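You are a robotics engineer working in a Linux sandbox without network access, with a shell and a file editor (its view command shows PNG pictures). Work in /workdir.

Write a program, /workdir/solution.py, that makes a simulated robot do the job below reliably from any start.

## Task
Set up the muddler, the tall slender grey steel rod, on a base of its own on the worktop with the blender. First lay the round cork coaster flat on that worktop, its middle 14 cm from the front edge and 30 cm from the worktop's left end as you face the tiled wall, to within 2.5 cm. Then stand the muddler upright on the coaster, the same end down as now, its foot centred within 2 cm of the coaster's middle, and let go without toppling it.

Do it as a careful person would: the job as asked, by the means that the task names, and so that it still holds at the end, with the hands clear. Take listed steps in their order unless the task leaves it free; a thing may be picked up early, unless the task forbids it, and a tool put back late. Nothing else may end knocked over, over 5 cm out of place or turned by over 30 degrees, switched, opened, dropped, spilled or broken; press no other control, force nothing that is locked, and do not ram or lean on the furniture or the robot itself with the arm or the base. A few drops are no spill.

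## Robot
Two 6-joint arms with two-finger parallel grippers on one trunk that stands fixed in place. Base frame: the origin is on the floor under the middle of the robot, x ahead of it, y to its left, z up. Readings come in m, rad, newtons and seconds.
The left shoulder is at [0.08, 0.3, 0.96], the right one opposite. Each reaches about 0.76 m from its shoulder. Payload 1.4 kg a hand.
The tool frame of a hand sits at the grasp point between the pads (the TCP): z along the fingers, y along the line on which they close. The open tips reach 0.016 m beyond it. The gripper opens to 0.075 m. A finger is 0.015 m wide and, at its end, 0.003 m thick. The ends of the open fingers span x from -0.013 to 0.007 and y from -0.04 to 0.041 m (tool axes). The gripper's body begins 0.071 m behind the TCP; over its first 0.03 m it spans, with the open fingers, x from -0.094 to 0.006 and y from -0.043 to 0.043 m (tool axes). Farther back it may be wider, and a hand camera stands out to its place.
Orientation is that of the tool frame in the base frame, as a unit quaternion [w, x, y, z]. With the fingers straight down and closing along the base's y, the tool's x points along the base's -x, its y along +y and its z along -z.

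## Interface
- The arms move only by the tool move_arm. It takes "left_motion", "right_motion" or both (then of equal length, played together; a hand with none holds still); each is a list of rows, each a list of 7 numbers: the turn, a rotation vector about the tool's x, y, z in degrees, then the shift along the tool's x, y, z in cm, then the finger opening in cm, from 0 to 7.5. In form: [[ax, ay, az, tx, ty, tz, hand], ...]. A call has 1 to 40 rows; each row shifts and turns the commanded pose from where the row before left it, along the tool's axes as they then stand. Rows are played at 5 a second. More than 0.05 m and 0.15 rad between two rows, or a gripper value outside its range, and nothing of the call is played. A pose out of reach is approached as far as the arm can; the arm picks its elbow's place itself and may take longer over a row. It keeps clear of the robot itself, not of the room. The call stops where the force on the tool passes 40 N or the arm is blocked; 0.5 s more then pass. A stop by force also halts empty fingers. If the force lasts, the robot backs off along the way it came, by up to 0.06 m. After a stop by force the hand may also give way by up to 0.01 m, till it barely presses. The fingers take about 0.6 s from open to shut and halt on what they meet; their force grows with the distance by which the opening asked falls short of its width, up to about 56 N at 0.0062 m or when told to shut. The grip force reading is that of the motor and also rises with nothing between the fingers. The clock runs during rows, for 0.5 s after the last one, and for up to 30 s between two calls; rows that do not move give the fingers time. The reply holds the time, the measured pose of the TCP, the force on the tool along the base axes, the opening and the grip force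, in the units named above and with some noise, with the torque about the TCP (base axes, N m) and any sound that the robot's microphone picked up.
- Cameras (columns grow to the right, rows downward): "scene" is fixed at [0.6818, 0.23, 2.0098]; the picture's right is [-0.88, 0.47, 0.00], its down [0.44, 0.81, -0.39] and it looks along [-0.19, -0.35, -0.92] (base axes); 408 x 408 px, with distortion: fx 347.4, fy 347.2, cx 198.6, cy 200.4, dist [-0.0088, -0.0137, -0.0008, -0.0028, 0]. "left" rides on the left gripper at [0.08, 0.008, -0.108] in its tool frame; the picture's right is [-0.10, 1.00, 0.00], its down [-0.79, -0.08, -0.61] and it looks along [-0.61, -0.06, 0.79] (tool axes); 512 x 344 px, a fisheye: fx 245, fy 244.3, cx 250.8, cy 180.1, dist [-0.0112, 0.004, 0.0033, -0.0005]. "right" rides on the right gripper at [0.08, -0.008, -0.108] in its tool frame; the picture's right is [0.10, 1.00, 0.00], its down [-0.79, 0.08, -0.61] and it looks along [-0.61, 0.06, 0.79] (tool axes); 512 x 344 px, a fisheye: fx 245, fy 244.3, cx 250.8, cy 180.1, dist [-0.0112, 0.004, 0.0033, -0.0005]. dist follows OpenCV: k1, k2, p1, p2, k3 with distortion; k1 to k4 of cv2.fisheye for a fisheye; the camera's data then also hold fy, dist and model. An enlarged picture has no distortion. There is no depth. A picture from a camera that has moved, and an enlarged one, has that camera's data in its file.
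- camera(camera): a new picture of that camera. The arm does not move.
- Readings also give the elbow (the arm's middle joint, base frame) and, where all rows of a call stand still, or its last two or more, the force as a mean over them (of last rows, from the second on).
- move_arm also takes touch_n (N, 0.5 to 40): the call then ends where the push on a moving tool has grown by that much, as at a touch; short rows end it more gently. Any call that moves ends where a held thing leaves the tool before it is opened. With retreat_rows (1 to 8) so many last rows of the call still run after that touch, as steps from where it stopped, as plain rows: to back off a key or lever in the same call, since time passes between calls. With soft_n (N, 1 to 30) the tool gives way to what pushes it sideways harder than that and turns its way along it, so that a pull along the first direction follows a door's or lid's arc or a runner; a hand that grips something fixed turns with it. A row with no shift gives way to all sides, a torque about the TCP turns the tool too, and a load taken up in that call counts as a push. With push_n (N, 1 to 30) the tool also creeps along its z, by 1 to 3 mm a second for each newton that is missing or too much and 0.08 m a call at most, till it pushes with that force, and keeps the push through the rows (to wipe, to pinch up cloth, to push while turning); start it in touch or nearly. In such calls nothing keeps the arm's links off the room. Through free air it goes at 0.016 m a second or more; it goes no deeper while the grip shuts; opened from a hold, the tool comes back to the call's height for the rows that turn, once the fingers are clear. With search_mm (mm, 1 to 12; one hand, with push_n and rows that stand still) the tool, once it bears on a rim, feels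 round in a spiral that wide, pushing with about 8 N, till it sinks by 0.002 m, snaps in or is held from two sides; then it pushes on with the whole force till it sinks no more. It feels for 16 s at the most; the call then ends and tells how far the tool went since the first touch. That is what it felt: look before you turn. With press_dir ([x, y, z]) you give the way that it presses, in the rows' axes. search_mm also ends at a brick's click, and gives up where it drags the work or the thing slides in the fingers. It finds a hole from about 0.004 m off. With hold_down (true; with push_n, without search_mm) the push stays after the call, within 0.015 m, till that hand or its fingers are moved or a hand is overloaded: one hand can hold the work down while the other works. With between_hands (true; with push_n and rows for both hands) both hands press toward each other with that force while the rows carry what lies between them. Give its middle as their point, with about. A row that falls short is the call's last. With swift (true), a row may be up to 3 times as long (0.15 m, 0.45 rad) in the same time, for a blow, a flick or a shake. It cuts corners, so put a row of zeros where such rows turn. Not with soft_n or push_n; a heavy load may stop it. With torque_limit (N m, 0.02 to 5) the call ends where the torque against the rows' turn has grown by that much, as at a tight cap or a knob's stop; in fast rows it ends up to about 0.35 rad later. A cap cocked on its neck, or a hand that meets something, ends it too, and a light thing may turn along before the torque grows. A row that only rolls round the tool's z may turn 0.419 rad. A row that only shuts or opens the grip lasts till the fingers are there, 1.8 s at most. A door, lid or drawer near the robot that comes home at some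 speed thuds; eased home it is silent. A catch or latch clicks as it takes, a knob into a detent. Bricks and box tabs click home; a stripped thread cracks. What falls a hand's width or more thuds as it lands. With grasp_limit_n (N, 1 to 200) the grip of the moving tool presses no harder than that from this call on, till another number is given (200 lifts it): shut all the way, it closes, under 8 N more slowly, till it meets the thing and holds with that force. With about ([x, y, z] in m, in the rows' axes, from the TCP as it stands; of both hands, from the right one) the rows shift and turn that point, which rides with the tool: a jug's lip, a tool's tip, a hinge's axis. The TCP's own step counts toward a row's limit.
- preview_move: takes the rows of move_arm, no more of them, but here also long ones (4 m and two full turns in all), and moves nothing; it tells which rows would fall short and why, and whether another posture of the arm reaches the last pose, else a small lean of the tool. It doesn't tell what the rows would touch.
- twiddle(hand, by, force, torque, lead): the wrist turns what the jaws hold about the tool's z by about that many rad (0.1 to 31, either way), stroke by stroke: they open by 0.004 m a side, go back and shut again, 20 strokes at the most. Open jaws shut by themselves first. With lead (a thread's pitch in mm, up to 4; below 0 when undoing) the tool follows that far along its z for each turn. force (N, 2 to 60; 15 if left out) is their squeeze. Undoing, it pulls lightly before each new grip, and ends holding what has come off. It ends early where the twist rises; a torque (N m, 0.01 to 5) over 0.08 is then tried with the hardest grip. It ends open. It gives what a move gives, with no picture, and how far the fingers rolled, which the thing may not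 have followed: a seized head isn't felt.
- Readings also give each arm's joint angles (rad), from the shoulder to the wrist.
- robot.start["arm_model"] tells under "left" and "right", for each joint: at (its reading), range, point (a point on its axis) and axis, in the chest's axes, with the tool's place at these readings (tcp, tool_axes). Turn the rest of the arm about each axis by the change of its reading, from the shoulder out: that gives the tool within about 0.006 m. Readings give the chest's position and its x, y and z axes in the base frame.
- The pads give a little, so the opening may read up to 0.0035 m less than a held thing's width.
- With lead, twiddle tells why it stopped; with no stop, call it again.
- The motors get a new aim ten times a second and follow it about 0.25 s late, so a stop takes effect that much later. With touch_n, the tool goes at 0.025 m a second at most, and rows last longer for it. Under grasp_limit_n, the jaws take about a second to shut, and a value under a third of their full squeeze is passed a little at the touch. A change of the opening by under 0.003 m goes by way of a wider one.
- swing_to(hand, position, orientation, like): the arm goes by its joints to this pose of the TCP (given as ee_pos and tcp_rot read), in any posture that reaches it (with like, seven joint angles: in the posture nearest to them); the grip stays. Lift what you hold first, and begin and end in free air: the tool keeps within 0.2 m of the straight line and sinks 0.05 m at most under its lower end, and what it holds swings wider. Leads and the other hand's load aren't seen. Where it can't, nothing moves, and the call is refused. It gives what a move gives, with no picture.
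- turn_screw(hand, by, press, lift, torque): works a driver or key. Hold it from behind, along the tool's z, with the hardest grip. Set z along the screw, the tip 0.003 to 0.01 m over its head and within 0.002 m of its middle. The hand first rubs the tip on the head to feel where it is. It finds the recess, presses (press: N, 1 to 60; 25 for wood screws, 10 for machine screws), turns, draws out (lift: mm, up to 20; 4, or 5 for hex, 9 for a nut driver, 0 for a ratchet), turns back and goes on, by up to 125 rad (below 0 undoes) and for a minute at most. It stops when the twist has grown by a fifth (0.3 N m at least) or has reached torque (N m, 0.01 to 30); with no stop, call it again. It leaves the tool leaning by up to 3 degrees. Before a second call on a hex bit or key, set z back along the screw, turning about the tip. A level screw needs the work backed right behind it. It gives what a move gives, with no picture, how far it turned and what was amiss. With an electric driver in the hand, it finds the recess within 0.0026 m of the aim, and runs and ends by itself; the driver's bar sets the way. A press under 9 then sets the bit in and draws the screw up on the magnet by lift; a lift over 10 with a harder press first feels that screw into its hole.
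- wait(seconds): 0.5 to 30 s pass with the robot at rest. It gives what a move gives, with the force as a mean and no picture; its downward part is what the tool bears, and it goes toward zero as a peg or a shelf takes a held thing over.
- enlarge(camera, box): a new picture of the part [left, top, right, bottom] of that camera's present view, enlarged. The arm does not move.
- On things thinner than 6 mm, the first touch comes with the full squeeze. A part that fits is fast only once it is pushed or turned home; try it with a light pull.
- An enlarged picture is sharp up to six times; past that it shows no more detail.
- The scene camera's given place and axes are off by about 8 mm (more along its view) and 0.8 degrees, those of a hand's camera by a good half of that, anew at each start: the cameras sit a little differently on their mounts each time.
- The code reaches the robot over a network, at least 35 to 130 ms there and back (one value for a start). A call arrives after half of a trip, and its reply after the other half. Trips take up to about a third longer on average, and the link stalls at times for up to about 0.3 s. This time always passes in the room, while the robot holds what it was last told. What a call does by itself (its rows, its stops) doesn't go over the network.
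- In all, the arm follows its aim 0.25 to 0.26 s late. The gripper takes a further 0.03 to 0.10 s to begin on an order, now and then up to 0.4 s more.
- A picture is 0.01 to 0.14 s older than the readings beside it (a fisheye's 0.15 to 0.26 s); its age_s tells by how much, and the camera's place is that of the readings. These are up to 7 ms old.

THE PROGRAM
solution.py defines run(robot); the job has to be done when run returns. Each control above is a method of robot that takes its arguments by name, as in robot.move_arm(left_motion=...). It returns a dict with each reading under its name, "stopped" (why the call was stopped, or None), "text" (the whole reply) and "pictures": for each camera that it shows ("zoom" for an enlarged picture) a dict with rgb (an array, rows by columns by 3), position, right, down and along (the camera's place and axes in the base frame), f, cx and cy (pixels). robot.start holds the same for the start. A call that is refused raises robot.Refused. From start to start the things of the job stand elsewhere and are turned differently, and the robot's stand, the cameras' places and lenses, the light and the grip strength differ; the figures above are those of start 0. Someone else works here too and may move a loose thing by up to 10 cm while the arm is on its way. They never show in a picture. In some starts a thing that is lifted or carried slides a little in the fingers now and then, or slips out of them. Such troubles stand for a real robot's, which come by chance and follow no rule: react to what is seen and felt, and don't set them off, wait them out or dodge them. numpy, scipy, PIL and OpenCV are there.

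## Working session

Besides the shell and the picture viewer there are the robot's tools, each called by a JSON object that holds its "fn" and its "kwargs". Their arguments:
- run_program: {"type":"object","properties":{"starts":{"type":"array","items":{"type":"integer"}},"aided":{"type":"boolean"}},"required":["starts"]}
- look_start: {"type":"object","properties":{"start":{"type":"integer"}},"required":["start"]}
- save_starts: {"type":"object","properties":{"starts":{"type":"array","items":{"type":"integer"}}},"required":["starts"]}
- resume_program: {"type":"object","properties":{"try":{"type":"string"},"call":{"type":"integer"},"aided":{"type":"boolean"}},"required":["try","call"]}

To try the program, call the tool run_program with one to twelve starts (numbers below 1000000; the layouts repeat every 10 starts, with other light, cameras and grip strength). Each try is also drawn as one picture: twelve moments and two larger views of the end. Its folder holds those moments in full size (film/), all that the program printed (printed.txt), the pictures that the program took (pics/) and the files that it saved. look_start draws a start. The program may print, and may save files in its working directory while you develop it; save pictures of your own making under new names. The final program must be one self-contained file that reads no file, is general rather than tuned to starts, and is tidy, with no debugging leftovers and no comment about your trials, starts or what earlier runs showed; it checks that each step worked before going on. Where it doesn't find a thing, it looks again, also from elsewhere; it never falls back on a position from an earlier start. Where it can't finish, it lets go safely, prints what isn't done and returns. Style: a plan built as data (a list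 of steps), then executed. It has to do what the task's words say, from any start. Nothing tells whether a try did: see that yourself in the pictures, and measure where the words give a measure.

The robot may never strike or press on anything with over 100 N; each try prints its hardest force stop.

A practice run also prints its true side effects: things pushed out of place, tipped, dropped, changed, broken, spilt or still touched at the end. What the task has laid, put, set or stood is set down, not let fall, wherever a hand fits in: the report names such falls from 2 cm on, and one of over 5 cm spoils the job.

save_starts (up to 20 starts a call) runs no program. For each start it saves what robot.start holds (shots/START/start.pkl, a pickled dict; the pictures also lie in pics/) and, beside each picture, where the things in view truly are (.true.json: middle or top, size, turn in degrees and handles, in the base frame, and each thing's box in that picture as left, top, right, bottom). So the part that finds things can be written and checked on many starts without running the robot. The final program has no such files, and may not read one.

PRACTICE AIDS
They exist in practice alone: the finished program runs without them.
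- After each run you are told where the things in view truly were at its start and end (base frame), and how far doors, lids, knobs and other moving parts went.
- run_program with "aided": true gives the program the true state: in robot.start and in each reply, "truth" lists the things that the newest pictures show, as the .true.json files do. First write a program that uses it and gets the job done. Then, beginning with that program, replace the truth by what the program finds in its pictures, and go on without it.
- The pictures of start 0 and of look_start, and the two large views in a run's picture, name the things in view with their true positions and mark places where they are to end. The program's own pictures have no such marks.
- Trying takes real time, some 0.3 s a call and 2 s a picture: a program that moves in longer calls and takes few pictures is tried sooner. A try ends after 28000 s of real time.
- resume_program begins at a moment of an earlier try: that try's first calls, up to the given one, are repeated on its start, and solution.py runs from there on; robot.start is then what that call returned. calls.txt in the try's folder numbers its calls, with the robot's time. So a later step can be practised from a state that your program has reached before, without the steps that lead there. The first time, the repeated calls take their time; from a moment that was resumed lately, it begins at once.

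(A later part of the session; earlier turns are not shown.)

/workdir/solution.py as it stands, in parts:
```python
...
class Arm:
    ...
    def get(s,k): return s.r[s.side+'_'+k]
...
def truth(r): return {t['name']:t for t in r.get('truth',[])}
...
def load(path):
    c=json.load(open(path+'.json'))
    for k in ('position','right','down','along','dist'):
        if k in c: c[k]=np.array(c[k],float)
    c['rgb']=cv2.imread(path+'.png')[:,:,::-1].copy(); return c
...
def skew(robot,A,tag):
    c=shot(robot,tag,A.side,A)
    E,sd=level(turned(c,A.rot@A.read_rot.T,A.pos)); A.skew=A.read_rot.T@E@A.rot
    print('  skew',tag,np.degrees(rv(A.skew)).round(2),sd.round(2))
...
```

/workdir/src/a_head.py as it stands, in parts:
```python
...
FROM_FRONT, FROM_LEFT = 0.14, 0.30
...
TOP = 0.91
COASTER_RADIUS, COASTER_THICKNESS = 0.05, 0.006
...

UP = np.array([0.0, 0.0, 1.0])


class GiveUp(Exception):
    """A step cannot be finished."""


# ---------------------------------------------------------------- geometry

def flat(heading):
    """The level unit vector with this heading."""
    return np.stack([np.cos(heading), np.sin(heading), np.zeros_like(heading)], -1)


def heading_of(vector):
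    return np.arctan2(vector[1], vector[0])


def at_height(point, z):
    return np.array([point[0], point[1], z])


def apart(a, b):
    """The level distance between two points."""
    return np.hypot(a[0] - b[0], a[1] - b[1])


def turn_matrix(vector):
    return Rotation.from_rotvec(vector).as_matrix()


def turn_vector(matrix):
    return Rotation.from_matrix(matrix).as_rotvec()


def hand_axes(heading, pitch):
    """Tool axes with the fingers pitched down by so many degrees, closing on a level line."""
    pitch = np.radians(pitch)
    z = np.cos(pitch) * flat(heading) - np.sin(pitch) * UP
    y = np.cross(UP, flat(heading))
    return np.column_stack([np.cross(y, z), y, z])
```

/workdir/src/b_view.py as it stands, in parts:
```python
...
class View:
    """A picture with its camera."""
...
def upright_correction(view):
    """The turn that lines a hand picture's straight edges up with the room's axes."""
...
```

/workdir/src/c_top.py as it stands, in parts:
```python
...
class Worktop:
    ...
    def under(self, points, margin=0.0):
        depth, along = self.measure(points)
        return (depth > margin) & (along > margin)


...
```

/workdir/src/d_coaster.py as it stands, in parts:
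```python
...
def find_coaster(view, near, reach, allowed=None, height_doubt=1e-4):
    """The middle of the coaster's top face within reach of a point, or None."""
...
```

View /workdir/dev/a.png

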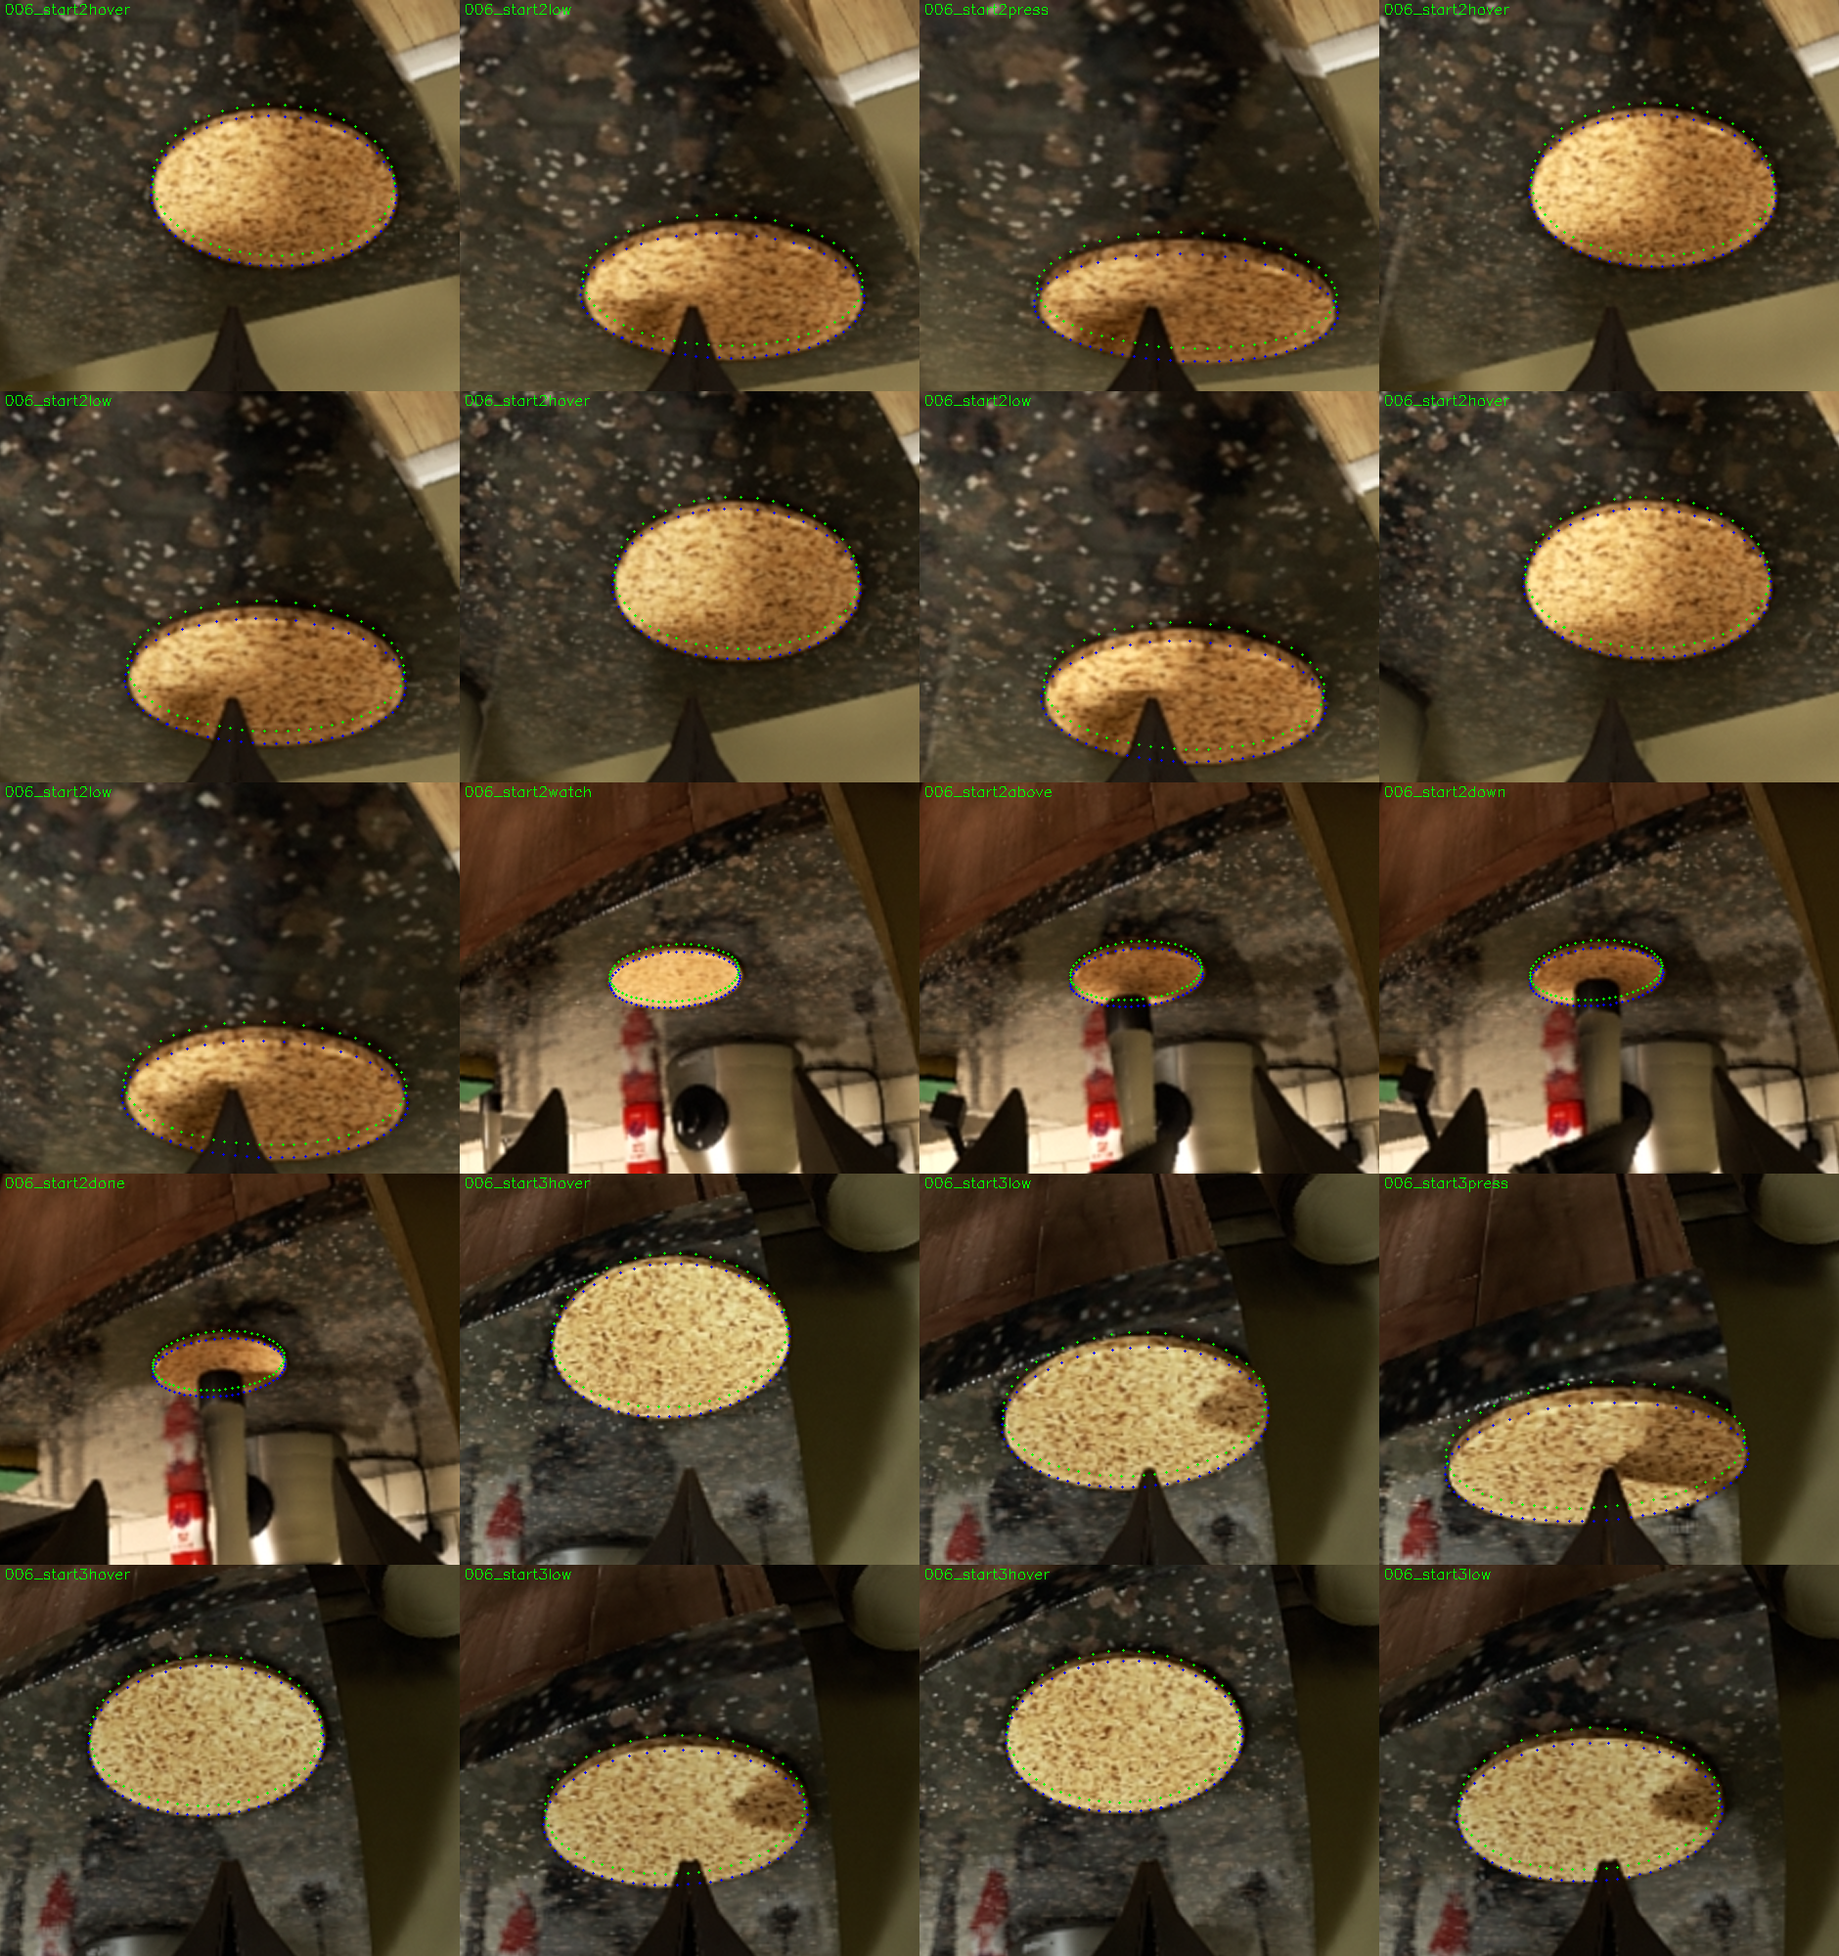

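```bash
cd /workdir; cat > src/f_arm.py <<'E'

# ---------------------------------------------------------------- the arms

class Arm:
    """One arm. Orientations are the true ones, as far as its camera has shown how the readings are skewed."""

    def __init__(self, robot, side):
        self.robot, self.side = robot, side
        self.reading = robot.start
        joints = np.array(robot.start["arm_model"][side]["point"]) + robot.start["chest position"]
        self.base = at_height(joints[0], joints[1][2])
        self.skew = np.eye(3)
        self.grip = OPEN
        self.aim, self.aim_axes = self.point, self.read_axes

    @property
    def point(self):
        return np.array(self.reading[self.side + "_ee_pos"])

    @property
    def read_axes(self):
        return Rotation.from_quat(np.roll(self.reading[self.side + "_tcp_rot"], -1)).as_matrix()

    @property
    def axes(self):
        return self.read_axes @ self.skew

    @property
    def opening(self):
        return self.reading[self.side + "_opening"]

    def heading_to(self, point):
        return heading_of(point - self.base)

    def reaches(self, point, axes):
        """Whether the pose leaves the elbow a little bent and the wrist well inside its range."""
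        wrist = point - 0.044 * axes[:, 0] - 0.167 * axes[:, 2]
        out = flat(self.heading_to(wrist))
        in_plane = out * (axes[:, 2] @ out) + UP * axes[2, 2]
        forearm_end = wrist - 0.0737 * in_plane / np.linalg.norm(in_plane)
        return np.linalg.norm(forearm_end - self.base - 0.02 * out) < 0.5 and np.linalg.norm(in_plane) > 0.5

    def send(self, aim, aim_axes, step=0.03, pause=0):
        """Move the commanded pose on a straight line, then hold for so many rows."""
        turn = turn_vector(self.aim_axes.T @ aim_axes)
        count = max(1, int(np.ceil(max(np.linalg.norm(aim - self.aim) / step, np.linalg.norm(turn) / 0.1))))
        rows = [[*np.degrees(turn / count),
                 *(self.aim_axes @ turn_matrix(turn * i / count)).T @ (aim - self.aim) / count * 100, self.grip]
                for i in range(count)]
        rows = np.array(rows + [[0] * 6 + [self.grip]] * pause, float).tolist()
        self.aim, self.aim_axes = aim, aim_axes
        for first in range(0, len(rows), 40):
            self.reading = self.robot.move_arm(**{self.side + "_motion": rows[first:first + 40]})
            if self.reading["stopped"] or "out of reach" in self.reading["text"]:
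                self.aim, self.aim_axes = self.point, self.read_axes
                raise Interrupted(self.reading["stopped"] or "a pose was out of reach")

    def shift(self, by, step=0.03):
        self.send(self.aim + by, self.aim_axes, step)

    def trim(self, point, axes, times):
        """Make up for the give in the joints."""
        for _ in range(times):
            turn = turn_vector(axes @ self.axes.T)
            if np.linalg.norm(point - self.point) < 0.003 and np.linalg.norm(turn) < 0.015:
                break
            self.send(self.aim + point - self.point, turn_matrix(turn) @ self.aim_axes, 0.01)

    def go(self, point, axes, step=0.03, trims=0):
        self.send(point, axes @ self.skew.T, step)
        self.trim(point, axes, trims)

    def set_fingers(self, grip, pause=0):
        self.grip = grip
        self.send(self.aim, self.aim_axes, pause=pause)

    def look(self, relevel=True):
        """A picture of the hand's camera, with its pose corrected."""
        view = View(self.robot.camera(camera=self.side)["pictures"][self.side])
        view.turn(self.axes @ self.read_axes.T, self.point)
        if relevel:
            correction = upright_correction(view)
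            view.turn(correction, self.point)
            self.skew = self.read_axes.T @ correction @ self.axes
        return view

    def feel_down(self, expected, doubt):
        """Sink in small steps till the hand bears on something near the expected height.

        Gives how far the hand trailed its command while it was still free, or None if it met nothing.
        """
        stalls, trailing = 0, 0.005
        while self.point[2] > expected - doubt and self.point[2] - self.aim[2] < 0.03:
            before = self.point[2]
            self.shift(-0.004 * UP)
            if before - self.point[2] > 0.0015:
                stalls, trailing = 0, self.point[2] - self.aim[2]
            elif self.point[2] < expected + doubt:
                stalls += 1
                if stalls == 2:
                    return trailing
        return None

    def skim(self, end, axes, sink):
        """Travel along the worktop, with the command never more than sink below the hand."""
        start = at_height(self.point, end[2])
        count = int(np.ceil(apart(start, end) / 0.016))
        lead = np.clip(self.aim - self.point, -0.012, 0.012)
        for point in [*np.linspace(start, end, count + 1)[1:], end]:
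            aim = point + lead
            aim[2] = max(aim[2], self.point[2] - sink)
            self.send(aim, turn_matrix(0.5 * turn_vector(axes @ self.axes.T)) @ self.aim_axes, 0.005)
            lead = np.clip(aim - point + (point - self.point) * [0.5, 0.5, 0.8], -0.012, 0.012)

    def rest(self):
        """Rise clear of the worktop and draw back in front of the shoulder, facing the tiles."""
        if self.point[2] < TOP + 0.08:
            self.go(at_height(self.point, TOP + 0.085), self.axes)
        self.go(at_height(self.base + [0.24, 0, 0], TOP + 0.18), hand_axes(0.0, 20))

E
python - <<'E'
s=open('/workdir/src/a_head.py').read()
s=s.replace('''UP = np.array([0.0, 0.0, 1.0])
''','''# Sliding the coaster between the two open fingertips.
OPEN = 7.5
SLIDE_PITCH = 50
TIP_DROP = 0.02
PUSH, PULL = 1, -1
SEAT = {PUSH: -0.044, PULL: 0.033}
RUN_UP = {PUSH: 0.016, PULL: 0.012}
SLIDE_HEADINGS = {"left": range(-95, 11, 5), "right": range(-10, 26, 5)}

UP = np.array([0.0, 0.0, 1.0])
''').replace('''    """A step cannot be finished."""
''','''    """A step cannot be finished."""


class Interrupted(Exception):
    """A move or a try at a step did not go as planned."""
''')
open('/workdir/src/a_head.py','w').write(s)
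E
cat > src/g_job.py <<'E'

# ---------------------------------------------------------------- the job

@dataclass
class Stroke:
    """One slide of the coaster: by which arm, the hand's heading, pushed or pulled, and by how much."""
    arm: Arm
    heading: float
    way: int
    shift: np.ndarray

    @property
    def axes(self):
        return hand_axes(self.heading, SLIDE_PITCH)

    def seat(self, middle):
        """Where the TCP is when both fingertips touch the rim of a coaster with this middle."""
        return middle + SEAT[self.way] * flat(self.heading) + (TIP_DROP - COASTER_THICKNESS) * UP

    def start(self, middle):
        return self.seat(middle) - self.way * RUN_UP[self.way] * flat(self.heading)

    def in_reach(self, middle):
        spare = 0.015 * flat(self.arm.heading_to(middle)) + 0.05 * UP
        return all(self.arm.reaches(point + spare, self.axes)
                   for point in (self.start(middle), self.seat(middle + self.shift)))


def best_stroke(arms, middle, wanted):
    """The stroke in reach that leaves least of the wanted shift. The hand stays in front of the coaster or to its left."""
    choices = []
    for arm in arms:
        for heading in np.radians(SLIDE_HEADINGS[arm.side]):
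            for way in (PUSH, PULL):
                natural = heading_of(way * flat(heading))
                slant = np.clip((heading_of(wanted) - natural + np.pi) % (2 * np.pi) - np.pi, -0.35, 0.35)
                direction = flat(natural + slant)
                for share in np.arange(1, 0.2, -0.1):
                    stroke = Stroke(arm, heading, way, direction * max(0.0, direction @ wanted) * share)
                    if stroke.in_reach(middle):
                        awkward = abs(slant) + 0.6 * abs(heading - arm.heading_to(middle + stroke.shift))
                        choices.append((np.linalg.norm(wanted - stroke.shift) + 0.003 * awkward, stroke))
                        break
    if not choices:
        raise GiveUp("the coaster is out of reach")
    return min(choices, key=lambda choice: choice[0])[1]


class Job:
    def __init__(self, robot):
        self.robot = robot
        self.arms = self.left, self.right = Arm(robot, "left"), Arm(robot, "right")
        self.worktop = None
        self.coaster = None
        self.offsets = {arm.side: np.zeros(3) for arm in self.arms}

    @property
    def goal(self):
        return self.worktop.point(FROM_FRONT, FROM_LEFT) + COASTER_THICKNESS * UP

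    def scene(self):
        return View(self.robot.camera(camera="scene")["pictures"]["scene"])

    def search_scene(self, finder, what):
        """Look with the scene camera; if need be again, with the left hand out of the way."""
        found = finder(self.scene())
        for heading in (-0.9, 0.4):
            if found is None:
                self.left.go(at_height(self.left.base + 0.24 * flat(heading), TOP + 0.18), hand_axes(heading, 20))
                found = finder(self.scene())
                self.left.rest()
        if found is None:
            raise GiveUp(f"{what} is not to be seen")
        return found

    def ready_arms(self):
        for arm in self.arms:
            arm.rest()
            arm.look()

    def survey_worktop(self):
        self.worktop = self.search_scene(find_worktop, "the worktop's corner")

    def locate_coaster(self):
        self.coaster = self.search_scene(
            lambda view: find_coaster(view, self.goal, 0.45, self.worktop.under), "the coaster")

    def slide(self, stroke):
        """Set the open fingertips down at the coaster's rim and take it along."""
        arm, axes = stroke.arm, stroke.axes
        expected = self.coaster + self.offsets[arm.side]
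        arm.grip = OPEN
        arm.go(expected - 0.035 * flat(stroke.heading) + 0.085 * UP, axes)
        middle = find_coaster(arm.look(), expected, 0.12, height_doubt=0.01)
        if middle is None:
            raise Interrupted("the hand's camera does not show the coaster")
        self.offsets[arm.side] = middle - self.coaster
        if apart(middle, expected) > 0.035:
            raise Interrupted("the coaster is not where it was expected")

        tips = stroke.start(self.coaster) + np.outer([-0.04, 0.04], axes[:, 1])
        on_slab = self.worktop.under(tips, 0.008).all()
        probe = stroke.start(middle) if on_slab else middle + TIP_DROP * UP
        arm.go(probe + 0.022 * UP, axes, step=0.02, trims=1)
        trailing = arm.feel_down(probe[2], 0.014)
        if trailing is None:
            raise Interrupted("the fingertips did not find the worktop")
        height = arm.point[2] - (0.004 if on_slab else COASTER_THICKNESS)
        sink = np.clip(trailing, 0.005, 0.009)
        arm.send(at_height(arm.aim, arm.point[2] - sink), arm.aim_axes)
        now = find_coaster(arm.look(relevel=False), middle, 0.03, height_doubt=0.004)
        if now is None or apart(now, middle) > 0.015:
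            raise Interrupted("the coaster has been moved")
        if not on_slab:
            start = at_height(stroke.start(middle), height)
            arm.go(arm.point + 0.02 * UP, axes, step=0.01)
            arm.go(start + 0.018 * UP, axes, step=0.015)
            for above in (0.009, 0.004, 0.001):
                arm.trim(start + above * UP, axes, 1)

        arm.skim(at_height(stroke.seat(middle), height), axes, sink)
        arm.skim(at_height(stroke.seat(middle + stroke.shift), height), axes, sink)
        arm.go(arm.point - stroke.way * 0.008 * flat(stroke.heading) + 0.05 * UP, axes, step=0.012)

    def lay_coaster(self):
        for tries in range(12):
            self.locate_coaster()
            wanted = (self.goal - self.coaster) * [1, 1, 0]
            if np.linalg.norm(wanted) < (0.010 if tries < 6 else 0.017):
                return
            depth, along = wanted @ self.worktop.inward, wanted @ self.worktop.rightward
            if depth < -0.025 and abs(along) > 0.04:
                # Forward first, so as not to pass close to what stands farther back.
                wanted = depth * self.worktop.inward
            stroke = best_stroke(self.arms, self.coaster, wanted)
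            try:
                self.slide(stroke)
            except Interrupted as reason:
                print("Sliding again:", reason)
            stroke.arm.rest()
        raise GiveUp("the coaster does not come to its place")

E
cat > dev/log.py <<'E'

# ---- development only
import pickle, time
np.set_printoptions(precision=4, suppress=True, linewidth=160)
class Spy:
    def __init__(s, robot):
        s.r = robot; s.start = robot.start; s.Refused = robot.Refused; s.log = []; s.truth = {}; s.f = open('trace.txt', 'w'); s.note(robot.start); s.job = None; s.n = 0
    def note(s, r):
        s.truth.update({t['name']: t for t in r.get('truth', [])})
    def say(s, *a):
        print(*a, file=s.f); s.f.flush()
    def brief(s):
        m, c = s.truth.get('steel muddler'), s.truth.get('coaster')
        return f"| C {c and c['centre'][:2]} M {m and (m['centre'], m['tilt'], m.get('foot_top_z'))}"
    def move_arm(s, **k):
        r = s.r.move_arm(**k); s.note(r); s.n += 1
        side = 'left' if 'left_motion' in k else 'right'; A = getattr(s.job, side)
        p = np.array(r[side + '_ee_pos'])
        s.say(s.n, side[0], r['clock'], p, 'lag', ((p - A.aim) * 1000).round(0), 'F', r[side + '_contact_force'], r[side + '_opening'], r[side + '_grasp_force'], s.brief(), r['stopped'] or '', 'OOR' if 'out of reach' in r['text'] else '', [l for l in r['text'].split('\n') if 'sound' in l or 'hear' in l] or '')
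        return r
    def wait(s, **k):
        r = s.r.wait(**k); s.note(r); s.n += 1; return r
    def keep(s, r, name, cam):
        import inspect
        s.note(r); s.n += 1; A = getattr(s.job, cam, None) if cam != 'scene' else None
        tag = [f.function for f in inspect.stack()[2:6] if f.function not in ('look', 'scene')][0]
        s.log.append(dict(n=s.n, tag=tag, side=cam, zoom=name == 'zoom', cam=r['pictures'][name], truth=dict(s.truth), fresh=[t['name'] for t in r.get('truth', [])], pos=A and A.point, rot=A and A.read_rot_, skew=A and A.skew, grip=A and A.opening))
        s.say(s.n, 'PICTURE', name, cam, tag, A and np.degrees(turn_vector(A.skew)).round(1), s.brief())
        return r
    def camera(s, camera): return s.keep(s.r.camera(camera=camera), camera, camera)
    def enlarge(s, camera, box): return s.keep(s.r.enlarge(camera=camera, box=box), 'zoom', camera)
Arm.read_rot_ = Arm.read_axes
_init = Job.__init__
def init(self, robot): robot.job = self; _init(self, robot)
Job.__init__ = init
_slide = Job.slide
def slide(self, s):
    msg = f"STROKE {s.arm.side} h={np.degrees(s.heading):.0f} way={s.way} shift={(s.shift[:2]*1000).round(0)}"
    print(msg); self.robot.say(msg); _slide(self, s)
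Job.slide = slide
_loc = Job.locate_coaster
def loc(self):
    _loc(self); T = self.robot.truth; w = T.get('left back bar worktop'); c = T.get('coaster')
    msg = f"coaster off {((self.coaster-self.goal)[:2]*1000).round(0)}" + (f" true {((np.array(c['centre'][:2])-w['top'][:2]+[0.17,0.002])*1000).round(0)}" if w and c else '')
    print(msg); self.robot.say(msg)
Job.locate_coaster = loc
_run = run
def run(robot):
    spy = Spy(robot)
    try: _run(spy)
    finally: pickle.dump(spy.log, open('log.pkl', 'wb'))
E
cat > dev/x1.py <<'E'
def run(robot):
    job = Job(robot)
    job.ready_arms(); job.survey_worktop(); job.lay_coaster()
    R = job.right
    R.rest(); R.look()
    R.go(np.array([0.33, -0.12, 1.09]), hand_axes(np.radians(-10), 20)); R.look()
    R.go(np.array([0.33, -0.40, 1.07]), hand_axes(np.radians(20), 20)); R.look()
    job.scene()
    for back in (0.13, 0.06, 0.0):
        m = np.array(robot.truth['steel muddler']['centre']); h = R.heading_to(m)
        pitch = 20 if apart(m, R.base) < 0.66 else 12
        R.go(at_height(m - back * flat(h), TOP + 0.14), hand_axes(h, pitch), step=0.02, trims=1); R.look()
        if apart(robot.truth['steel muddler']['centre'], m) > 0.005: print('MUDDLER MOVED', np.array(robot.truth['steel muddler']['centre']) - m, 'at', back); break
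E
cat > dev/build.sh <<'E'
#!/bin/sh
cd /workdir; cat src/[a-g]_*.py "$@" > solution.py; python -c "import ast;ast.parse(open('solution.py').read())"
E
chmod +x dev/build.sh; dev/build.sh dev/x1.py dev/log.py; python - <<'E'
import pickle,json,numpy as np,time
exec(open('/workdir/solution.py').read())
class Rb: pass
for n in range(10):
    r=Rb(); r.start=pickle.load(open(f'/workdir/shots/{n}/start.pkl','rb'))
    T={t['name']:t for t in json.load(open(f'/workdir/shots/{n}/pics/000_scene.true.json'))['things']}
    arms=[Arm(r,'left'),Arm(r,'right')]
    c=np.array(T['coaster']['centre'])+[0,0,.003]; g=np.array(T['left back bar worktop']['top'])-[0.17,0,-0.006]
    out=[]; t=time.time()
    for i in range(4):
        if apart(c,g)<0.008: break
        s=best_stroke(arms,c,g-c); c=c+s.shift; out.append((s.arm.side,round(np.degrees(s.heading)),s.way,(s.shift[:2]*1000).round(0).tolist()))
    print(n,g[:2],T.get('steel muddler',{}).get('centre'),out,round(time.time()-t,2))
print(arms[0].base)
E
```

```text
0 [ 0.518 -0.073] [0.635, -0.365, 1.012] [('left', -65, 1, [63.0, -230.0])] 0.08
1 [0.518 0.027] [0.643, -0.172, 1.012] [('left', -65, 1, [70.0, -176.0])] 0.07
2 [ 0.518 -0.073] [0.615, -0.331, 1.012] [('left', -65, 1, [70.0, -197.0])] 0.08
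3 [ 0.468 -0.023] [0.683, -0.154, 1.012] [('left', -70, 1, [91.0, -257.0])] 0.07
4 [ 0.518 -0.123] [0.642, -0.353, 1.012] [('left', -65, 1, [23.0, -158.0]), ('left', -50, 1, [7.0, -18.0]), ('right', 25, -1, [-11.0, -11.0]), ('right', -10, 1, [12.0, -7.0])] 0.5
5 [ 0.568 -0.023] [0.707, -0.119, 1.012] [('left', -60, 1, [29.0, -166.0]), ('left', -50, 1, [10.0, -27.0]), ('left', -45, 1, [3.0, -7.0]), ('left', -30, 1, [0.0, -0.0])] 0.5
6 [ 0.468 -0.073] [0.615, -0.369, 1.012] [('left', -75, 1, [52.0, -240.0])] 0.04
7 [ 0.518 -0.073] [0.675, -0.155, 1.012] [('left', -35, 1, [65.0, -44.0])] 0.04
8 [ 0.568 -0.023] [0.716, -0.307, 1.012] [('left', -65, 1, [10.0, -114.0]), ('left', -45, 1, [26.0, -56.0]), ('left', -35, 1, [5.0, -8.0]), ('left', -25, 1, [2.0, -2.0])] 0.38
9 [ 0.518 -0.073] [0.623, -0.263, 1.012] [('left', -65, 1, [29.0, -81.0])] 0.06
[0.0601 0.2998 0.9598]
```

```bash
cd /workdir; python - <<'E'
s=open('src/g_job.py').read()
s=s.replace("spare = 0.015 * flat(self.arm.heading_to(middle)) + 0.05 * UP","spare = 0.006 * flat(self.arm.heading_to(middle)) + 0.01 * UP")
s=s.replace("-0.35, 0.35)","-0.42, 0.42)").replace("np.arange(1, 0.2, -0.1)","np.arange(1, 0.2, -0.05)")
s=s.replace("""        arm.go(arm.point - stroke.way * 0.008 * flat(stroke.heading) + 0.05 * UP, axes, step=0.012)
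""","""        if stroke.way == PULL:
            arm.go(arm.point + 0.004 * flat(stroke.heading) + 0.025 * UP, axes, step=0.008)
        arm.go(arm.point - 0.03 * flat(stroke.heading) + 0.04 * UP, axes, step=0.012)
""")
open('src/g_job.py','w').write(s)
s=open('src/f_arm.py').read()
s=s.replace("""            self.go(at_height(self.point, TOP + 0.085), self.axes)
""","""            inward = max(0.0, apart(self.point, self.base) - 0.5) / 2 * flat(self.heading_to(self.point))
            self.go(at_height(self.point - inward, TOP + 0.085), self.axes)
""")
open('src/f_arm.py','w').write(s)
E
dev/build.sh dev/x1.py dev/log.py; cat > dev/t3.py <<'E'
import pickle,json,numpy as np,time
exec(open('/workdir/solution.py').read())
class Rb: pass
for n in range(10):
    r=Rb(); r.start=pickle.load(open(f'/workdir/shots/{n}/start.pkl','rb'))
    T={t['name']:t for t in json.load(open(f'/workdir/shots/{n}/pics/000_scene.true.json'))['things']}
    arms=[Arm(r,'left'),Arm(r,'right')]
    c=np.array(T['coaster']['centre'])+[0,0,.003]; g=np.array(T['left back bar worktop']['top'])-[0.17,0,-0.006]
    out=[]; t=time.time()
    for i in range(4):
        if apart(c,g)<0.008: break
        s=best_stroke(arms,c,g-c); c=c+s.shift; out.append((s.arm.side,round(np.degrees(s.heading)),s.way,(s.shift[:2]*1000).round(0).tolist()))
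    print(n,g[:2],out,round(time.time()-t,2))
    if n in (4,5):
      for a in range(0,360,30):
        c=g+0.06*flat(np.radians(a)); out=[]
        for i in range(5):
            if apart(c,g)<0.01: break
            s=best_stroke(arms,c,g-c); c=c+s.shift; out.append((s.arm.side[0],round(np.degrees(s.heading)),s.way,round(np.linalg.norm(s.shift)*1000)))
        print('   ',a,out)
E
python dev/t3.py
```

```text
0 [ 0.518 -0.073] [('left', -75, 1, [63.0, -230.0])] 0.12
1 [0.518 0.027] [('left', -65, 1, [70.0, -176.0])] 0.1
2 [ 0.518 -0.073] [('left', -70, 1, [70.0, -197.0])] 0.11
3 [ 0.468 -0.023] [('left', -70, 1, [91.0, -257.0])] 0.1
4 [ 0.518 -0.123] [('left', -65, 1, [29.0, -198.0])] 0.11
    0 [('r', 0, -1, 60)]
    30 [('r', 25, -1, 60)]
    60 [('r', 25, -1, 59), ('l', -40, 1, 11)]
    90 [('l', -65, 1, 60)]
    120 [('l', -60, 1, 60)]
    150 [('l', -30, 1, 60)]
    180 [('r', 0, 1, 60)]
    210 [('r', 25, 1, 60)]
    240 [('r', 25, 1, 59), ('r', -10, -1, 11)]
    270 [('r', 25, 1, 45), ('r', -10, -1, 39)]
    300 [('r', -10, -1, 54), ('r', 25, 1, 26)]
    330 [('r', -10, -1, 60)]
5 [ 0.568 -0.023] [('left', -65, 1, [32.0, -208.0])] 0.11
    0 [('r', 25, 1, 0), ('r', 25, 1, 0), ('r', 25, 1, 0), ('r', 25, 1, 0), ('r', 25, 1, 0)]
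    30 [('l', -30, 1, 0), ('l', -30, 1, 0), ('l', -30, 1, 0), ('l', -30, 1, 0), ('l', -30, 1, 0)]
    60 [('l', -55, 1, 27), ('l', -50, 1, 11), ('l', -30, 1, 0), ('l', -30, 1, 0), ('l', -30, 1, 0)]
    90 [('l', -65, 1, 60)]
    120 [('l', -60, 1, 60)]
    150 [('l', -30, 1, 60)]
    180 [('r', 0, 1, 60)]
    210 [('r', 25, 1, 60)]
    240 [('r', 25, 1, 59), ('l', -35, 1, 0), ('l', -35, 1, 0), ('l', -35, 1, 0), ('l', -35, 1, 0)]
    270 [('r', 25, 1, 45), ('r', 25, 1, 0), ('r', 25, 1, 0), ('r', 25, 1, 0), ('r', 25, 1, 0)]
    300 [('r', 25, 1, 20), ('r', 25, 1, 0), ('r', 25, 1, 0), ('r', 25, 1, 0), ('r', 25, 1, 0)]
    330 [('r', 25, 1, 0), ('r', 25, 1, 0), ('r', 25, 1, 0), ('r', 25, 1, 0), ('r', 25, 1, 0)]
6 [ 0.468 -0.073] [('left', -75, 1, [52.0, -240.0])] 0.12
7 [ 0.518 -0.073] [('left', -35, 1, [65.0, -44.0])] 0.04
8 [ 0.568 -0.023] [('left', -65, 1, [4.0, -230.0])] 0.12
9 [ 0.518 -0.073] [('left', -70, 1, [29.0, -81.0])] 0.04
```

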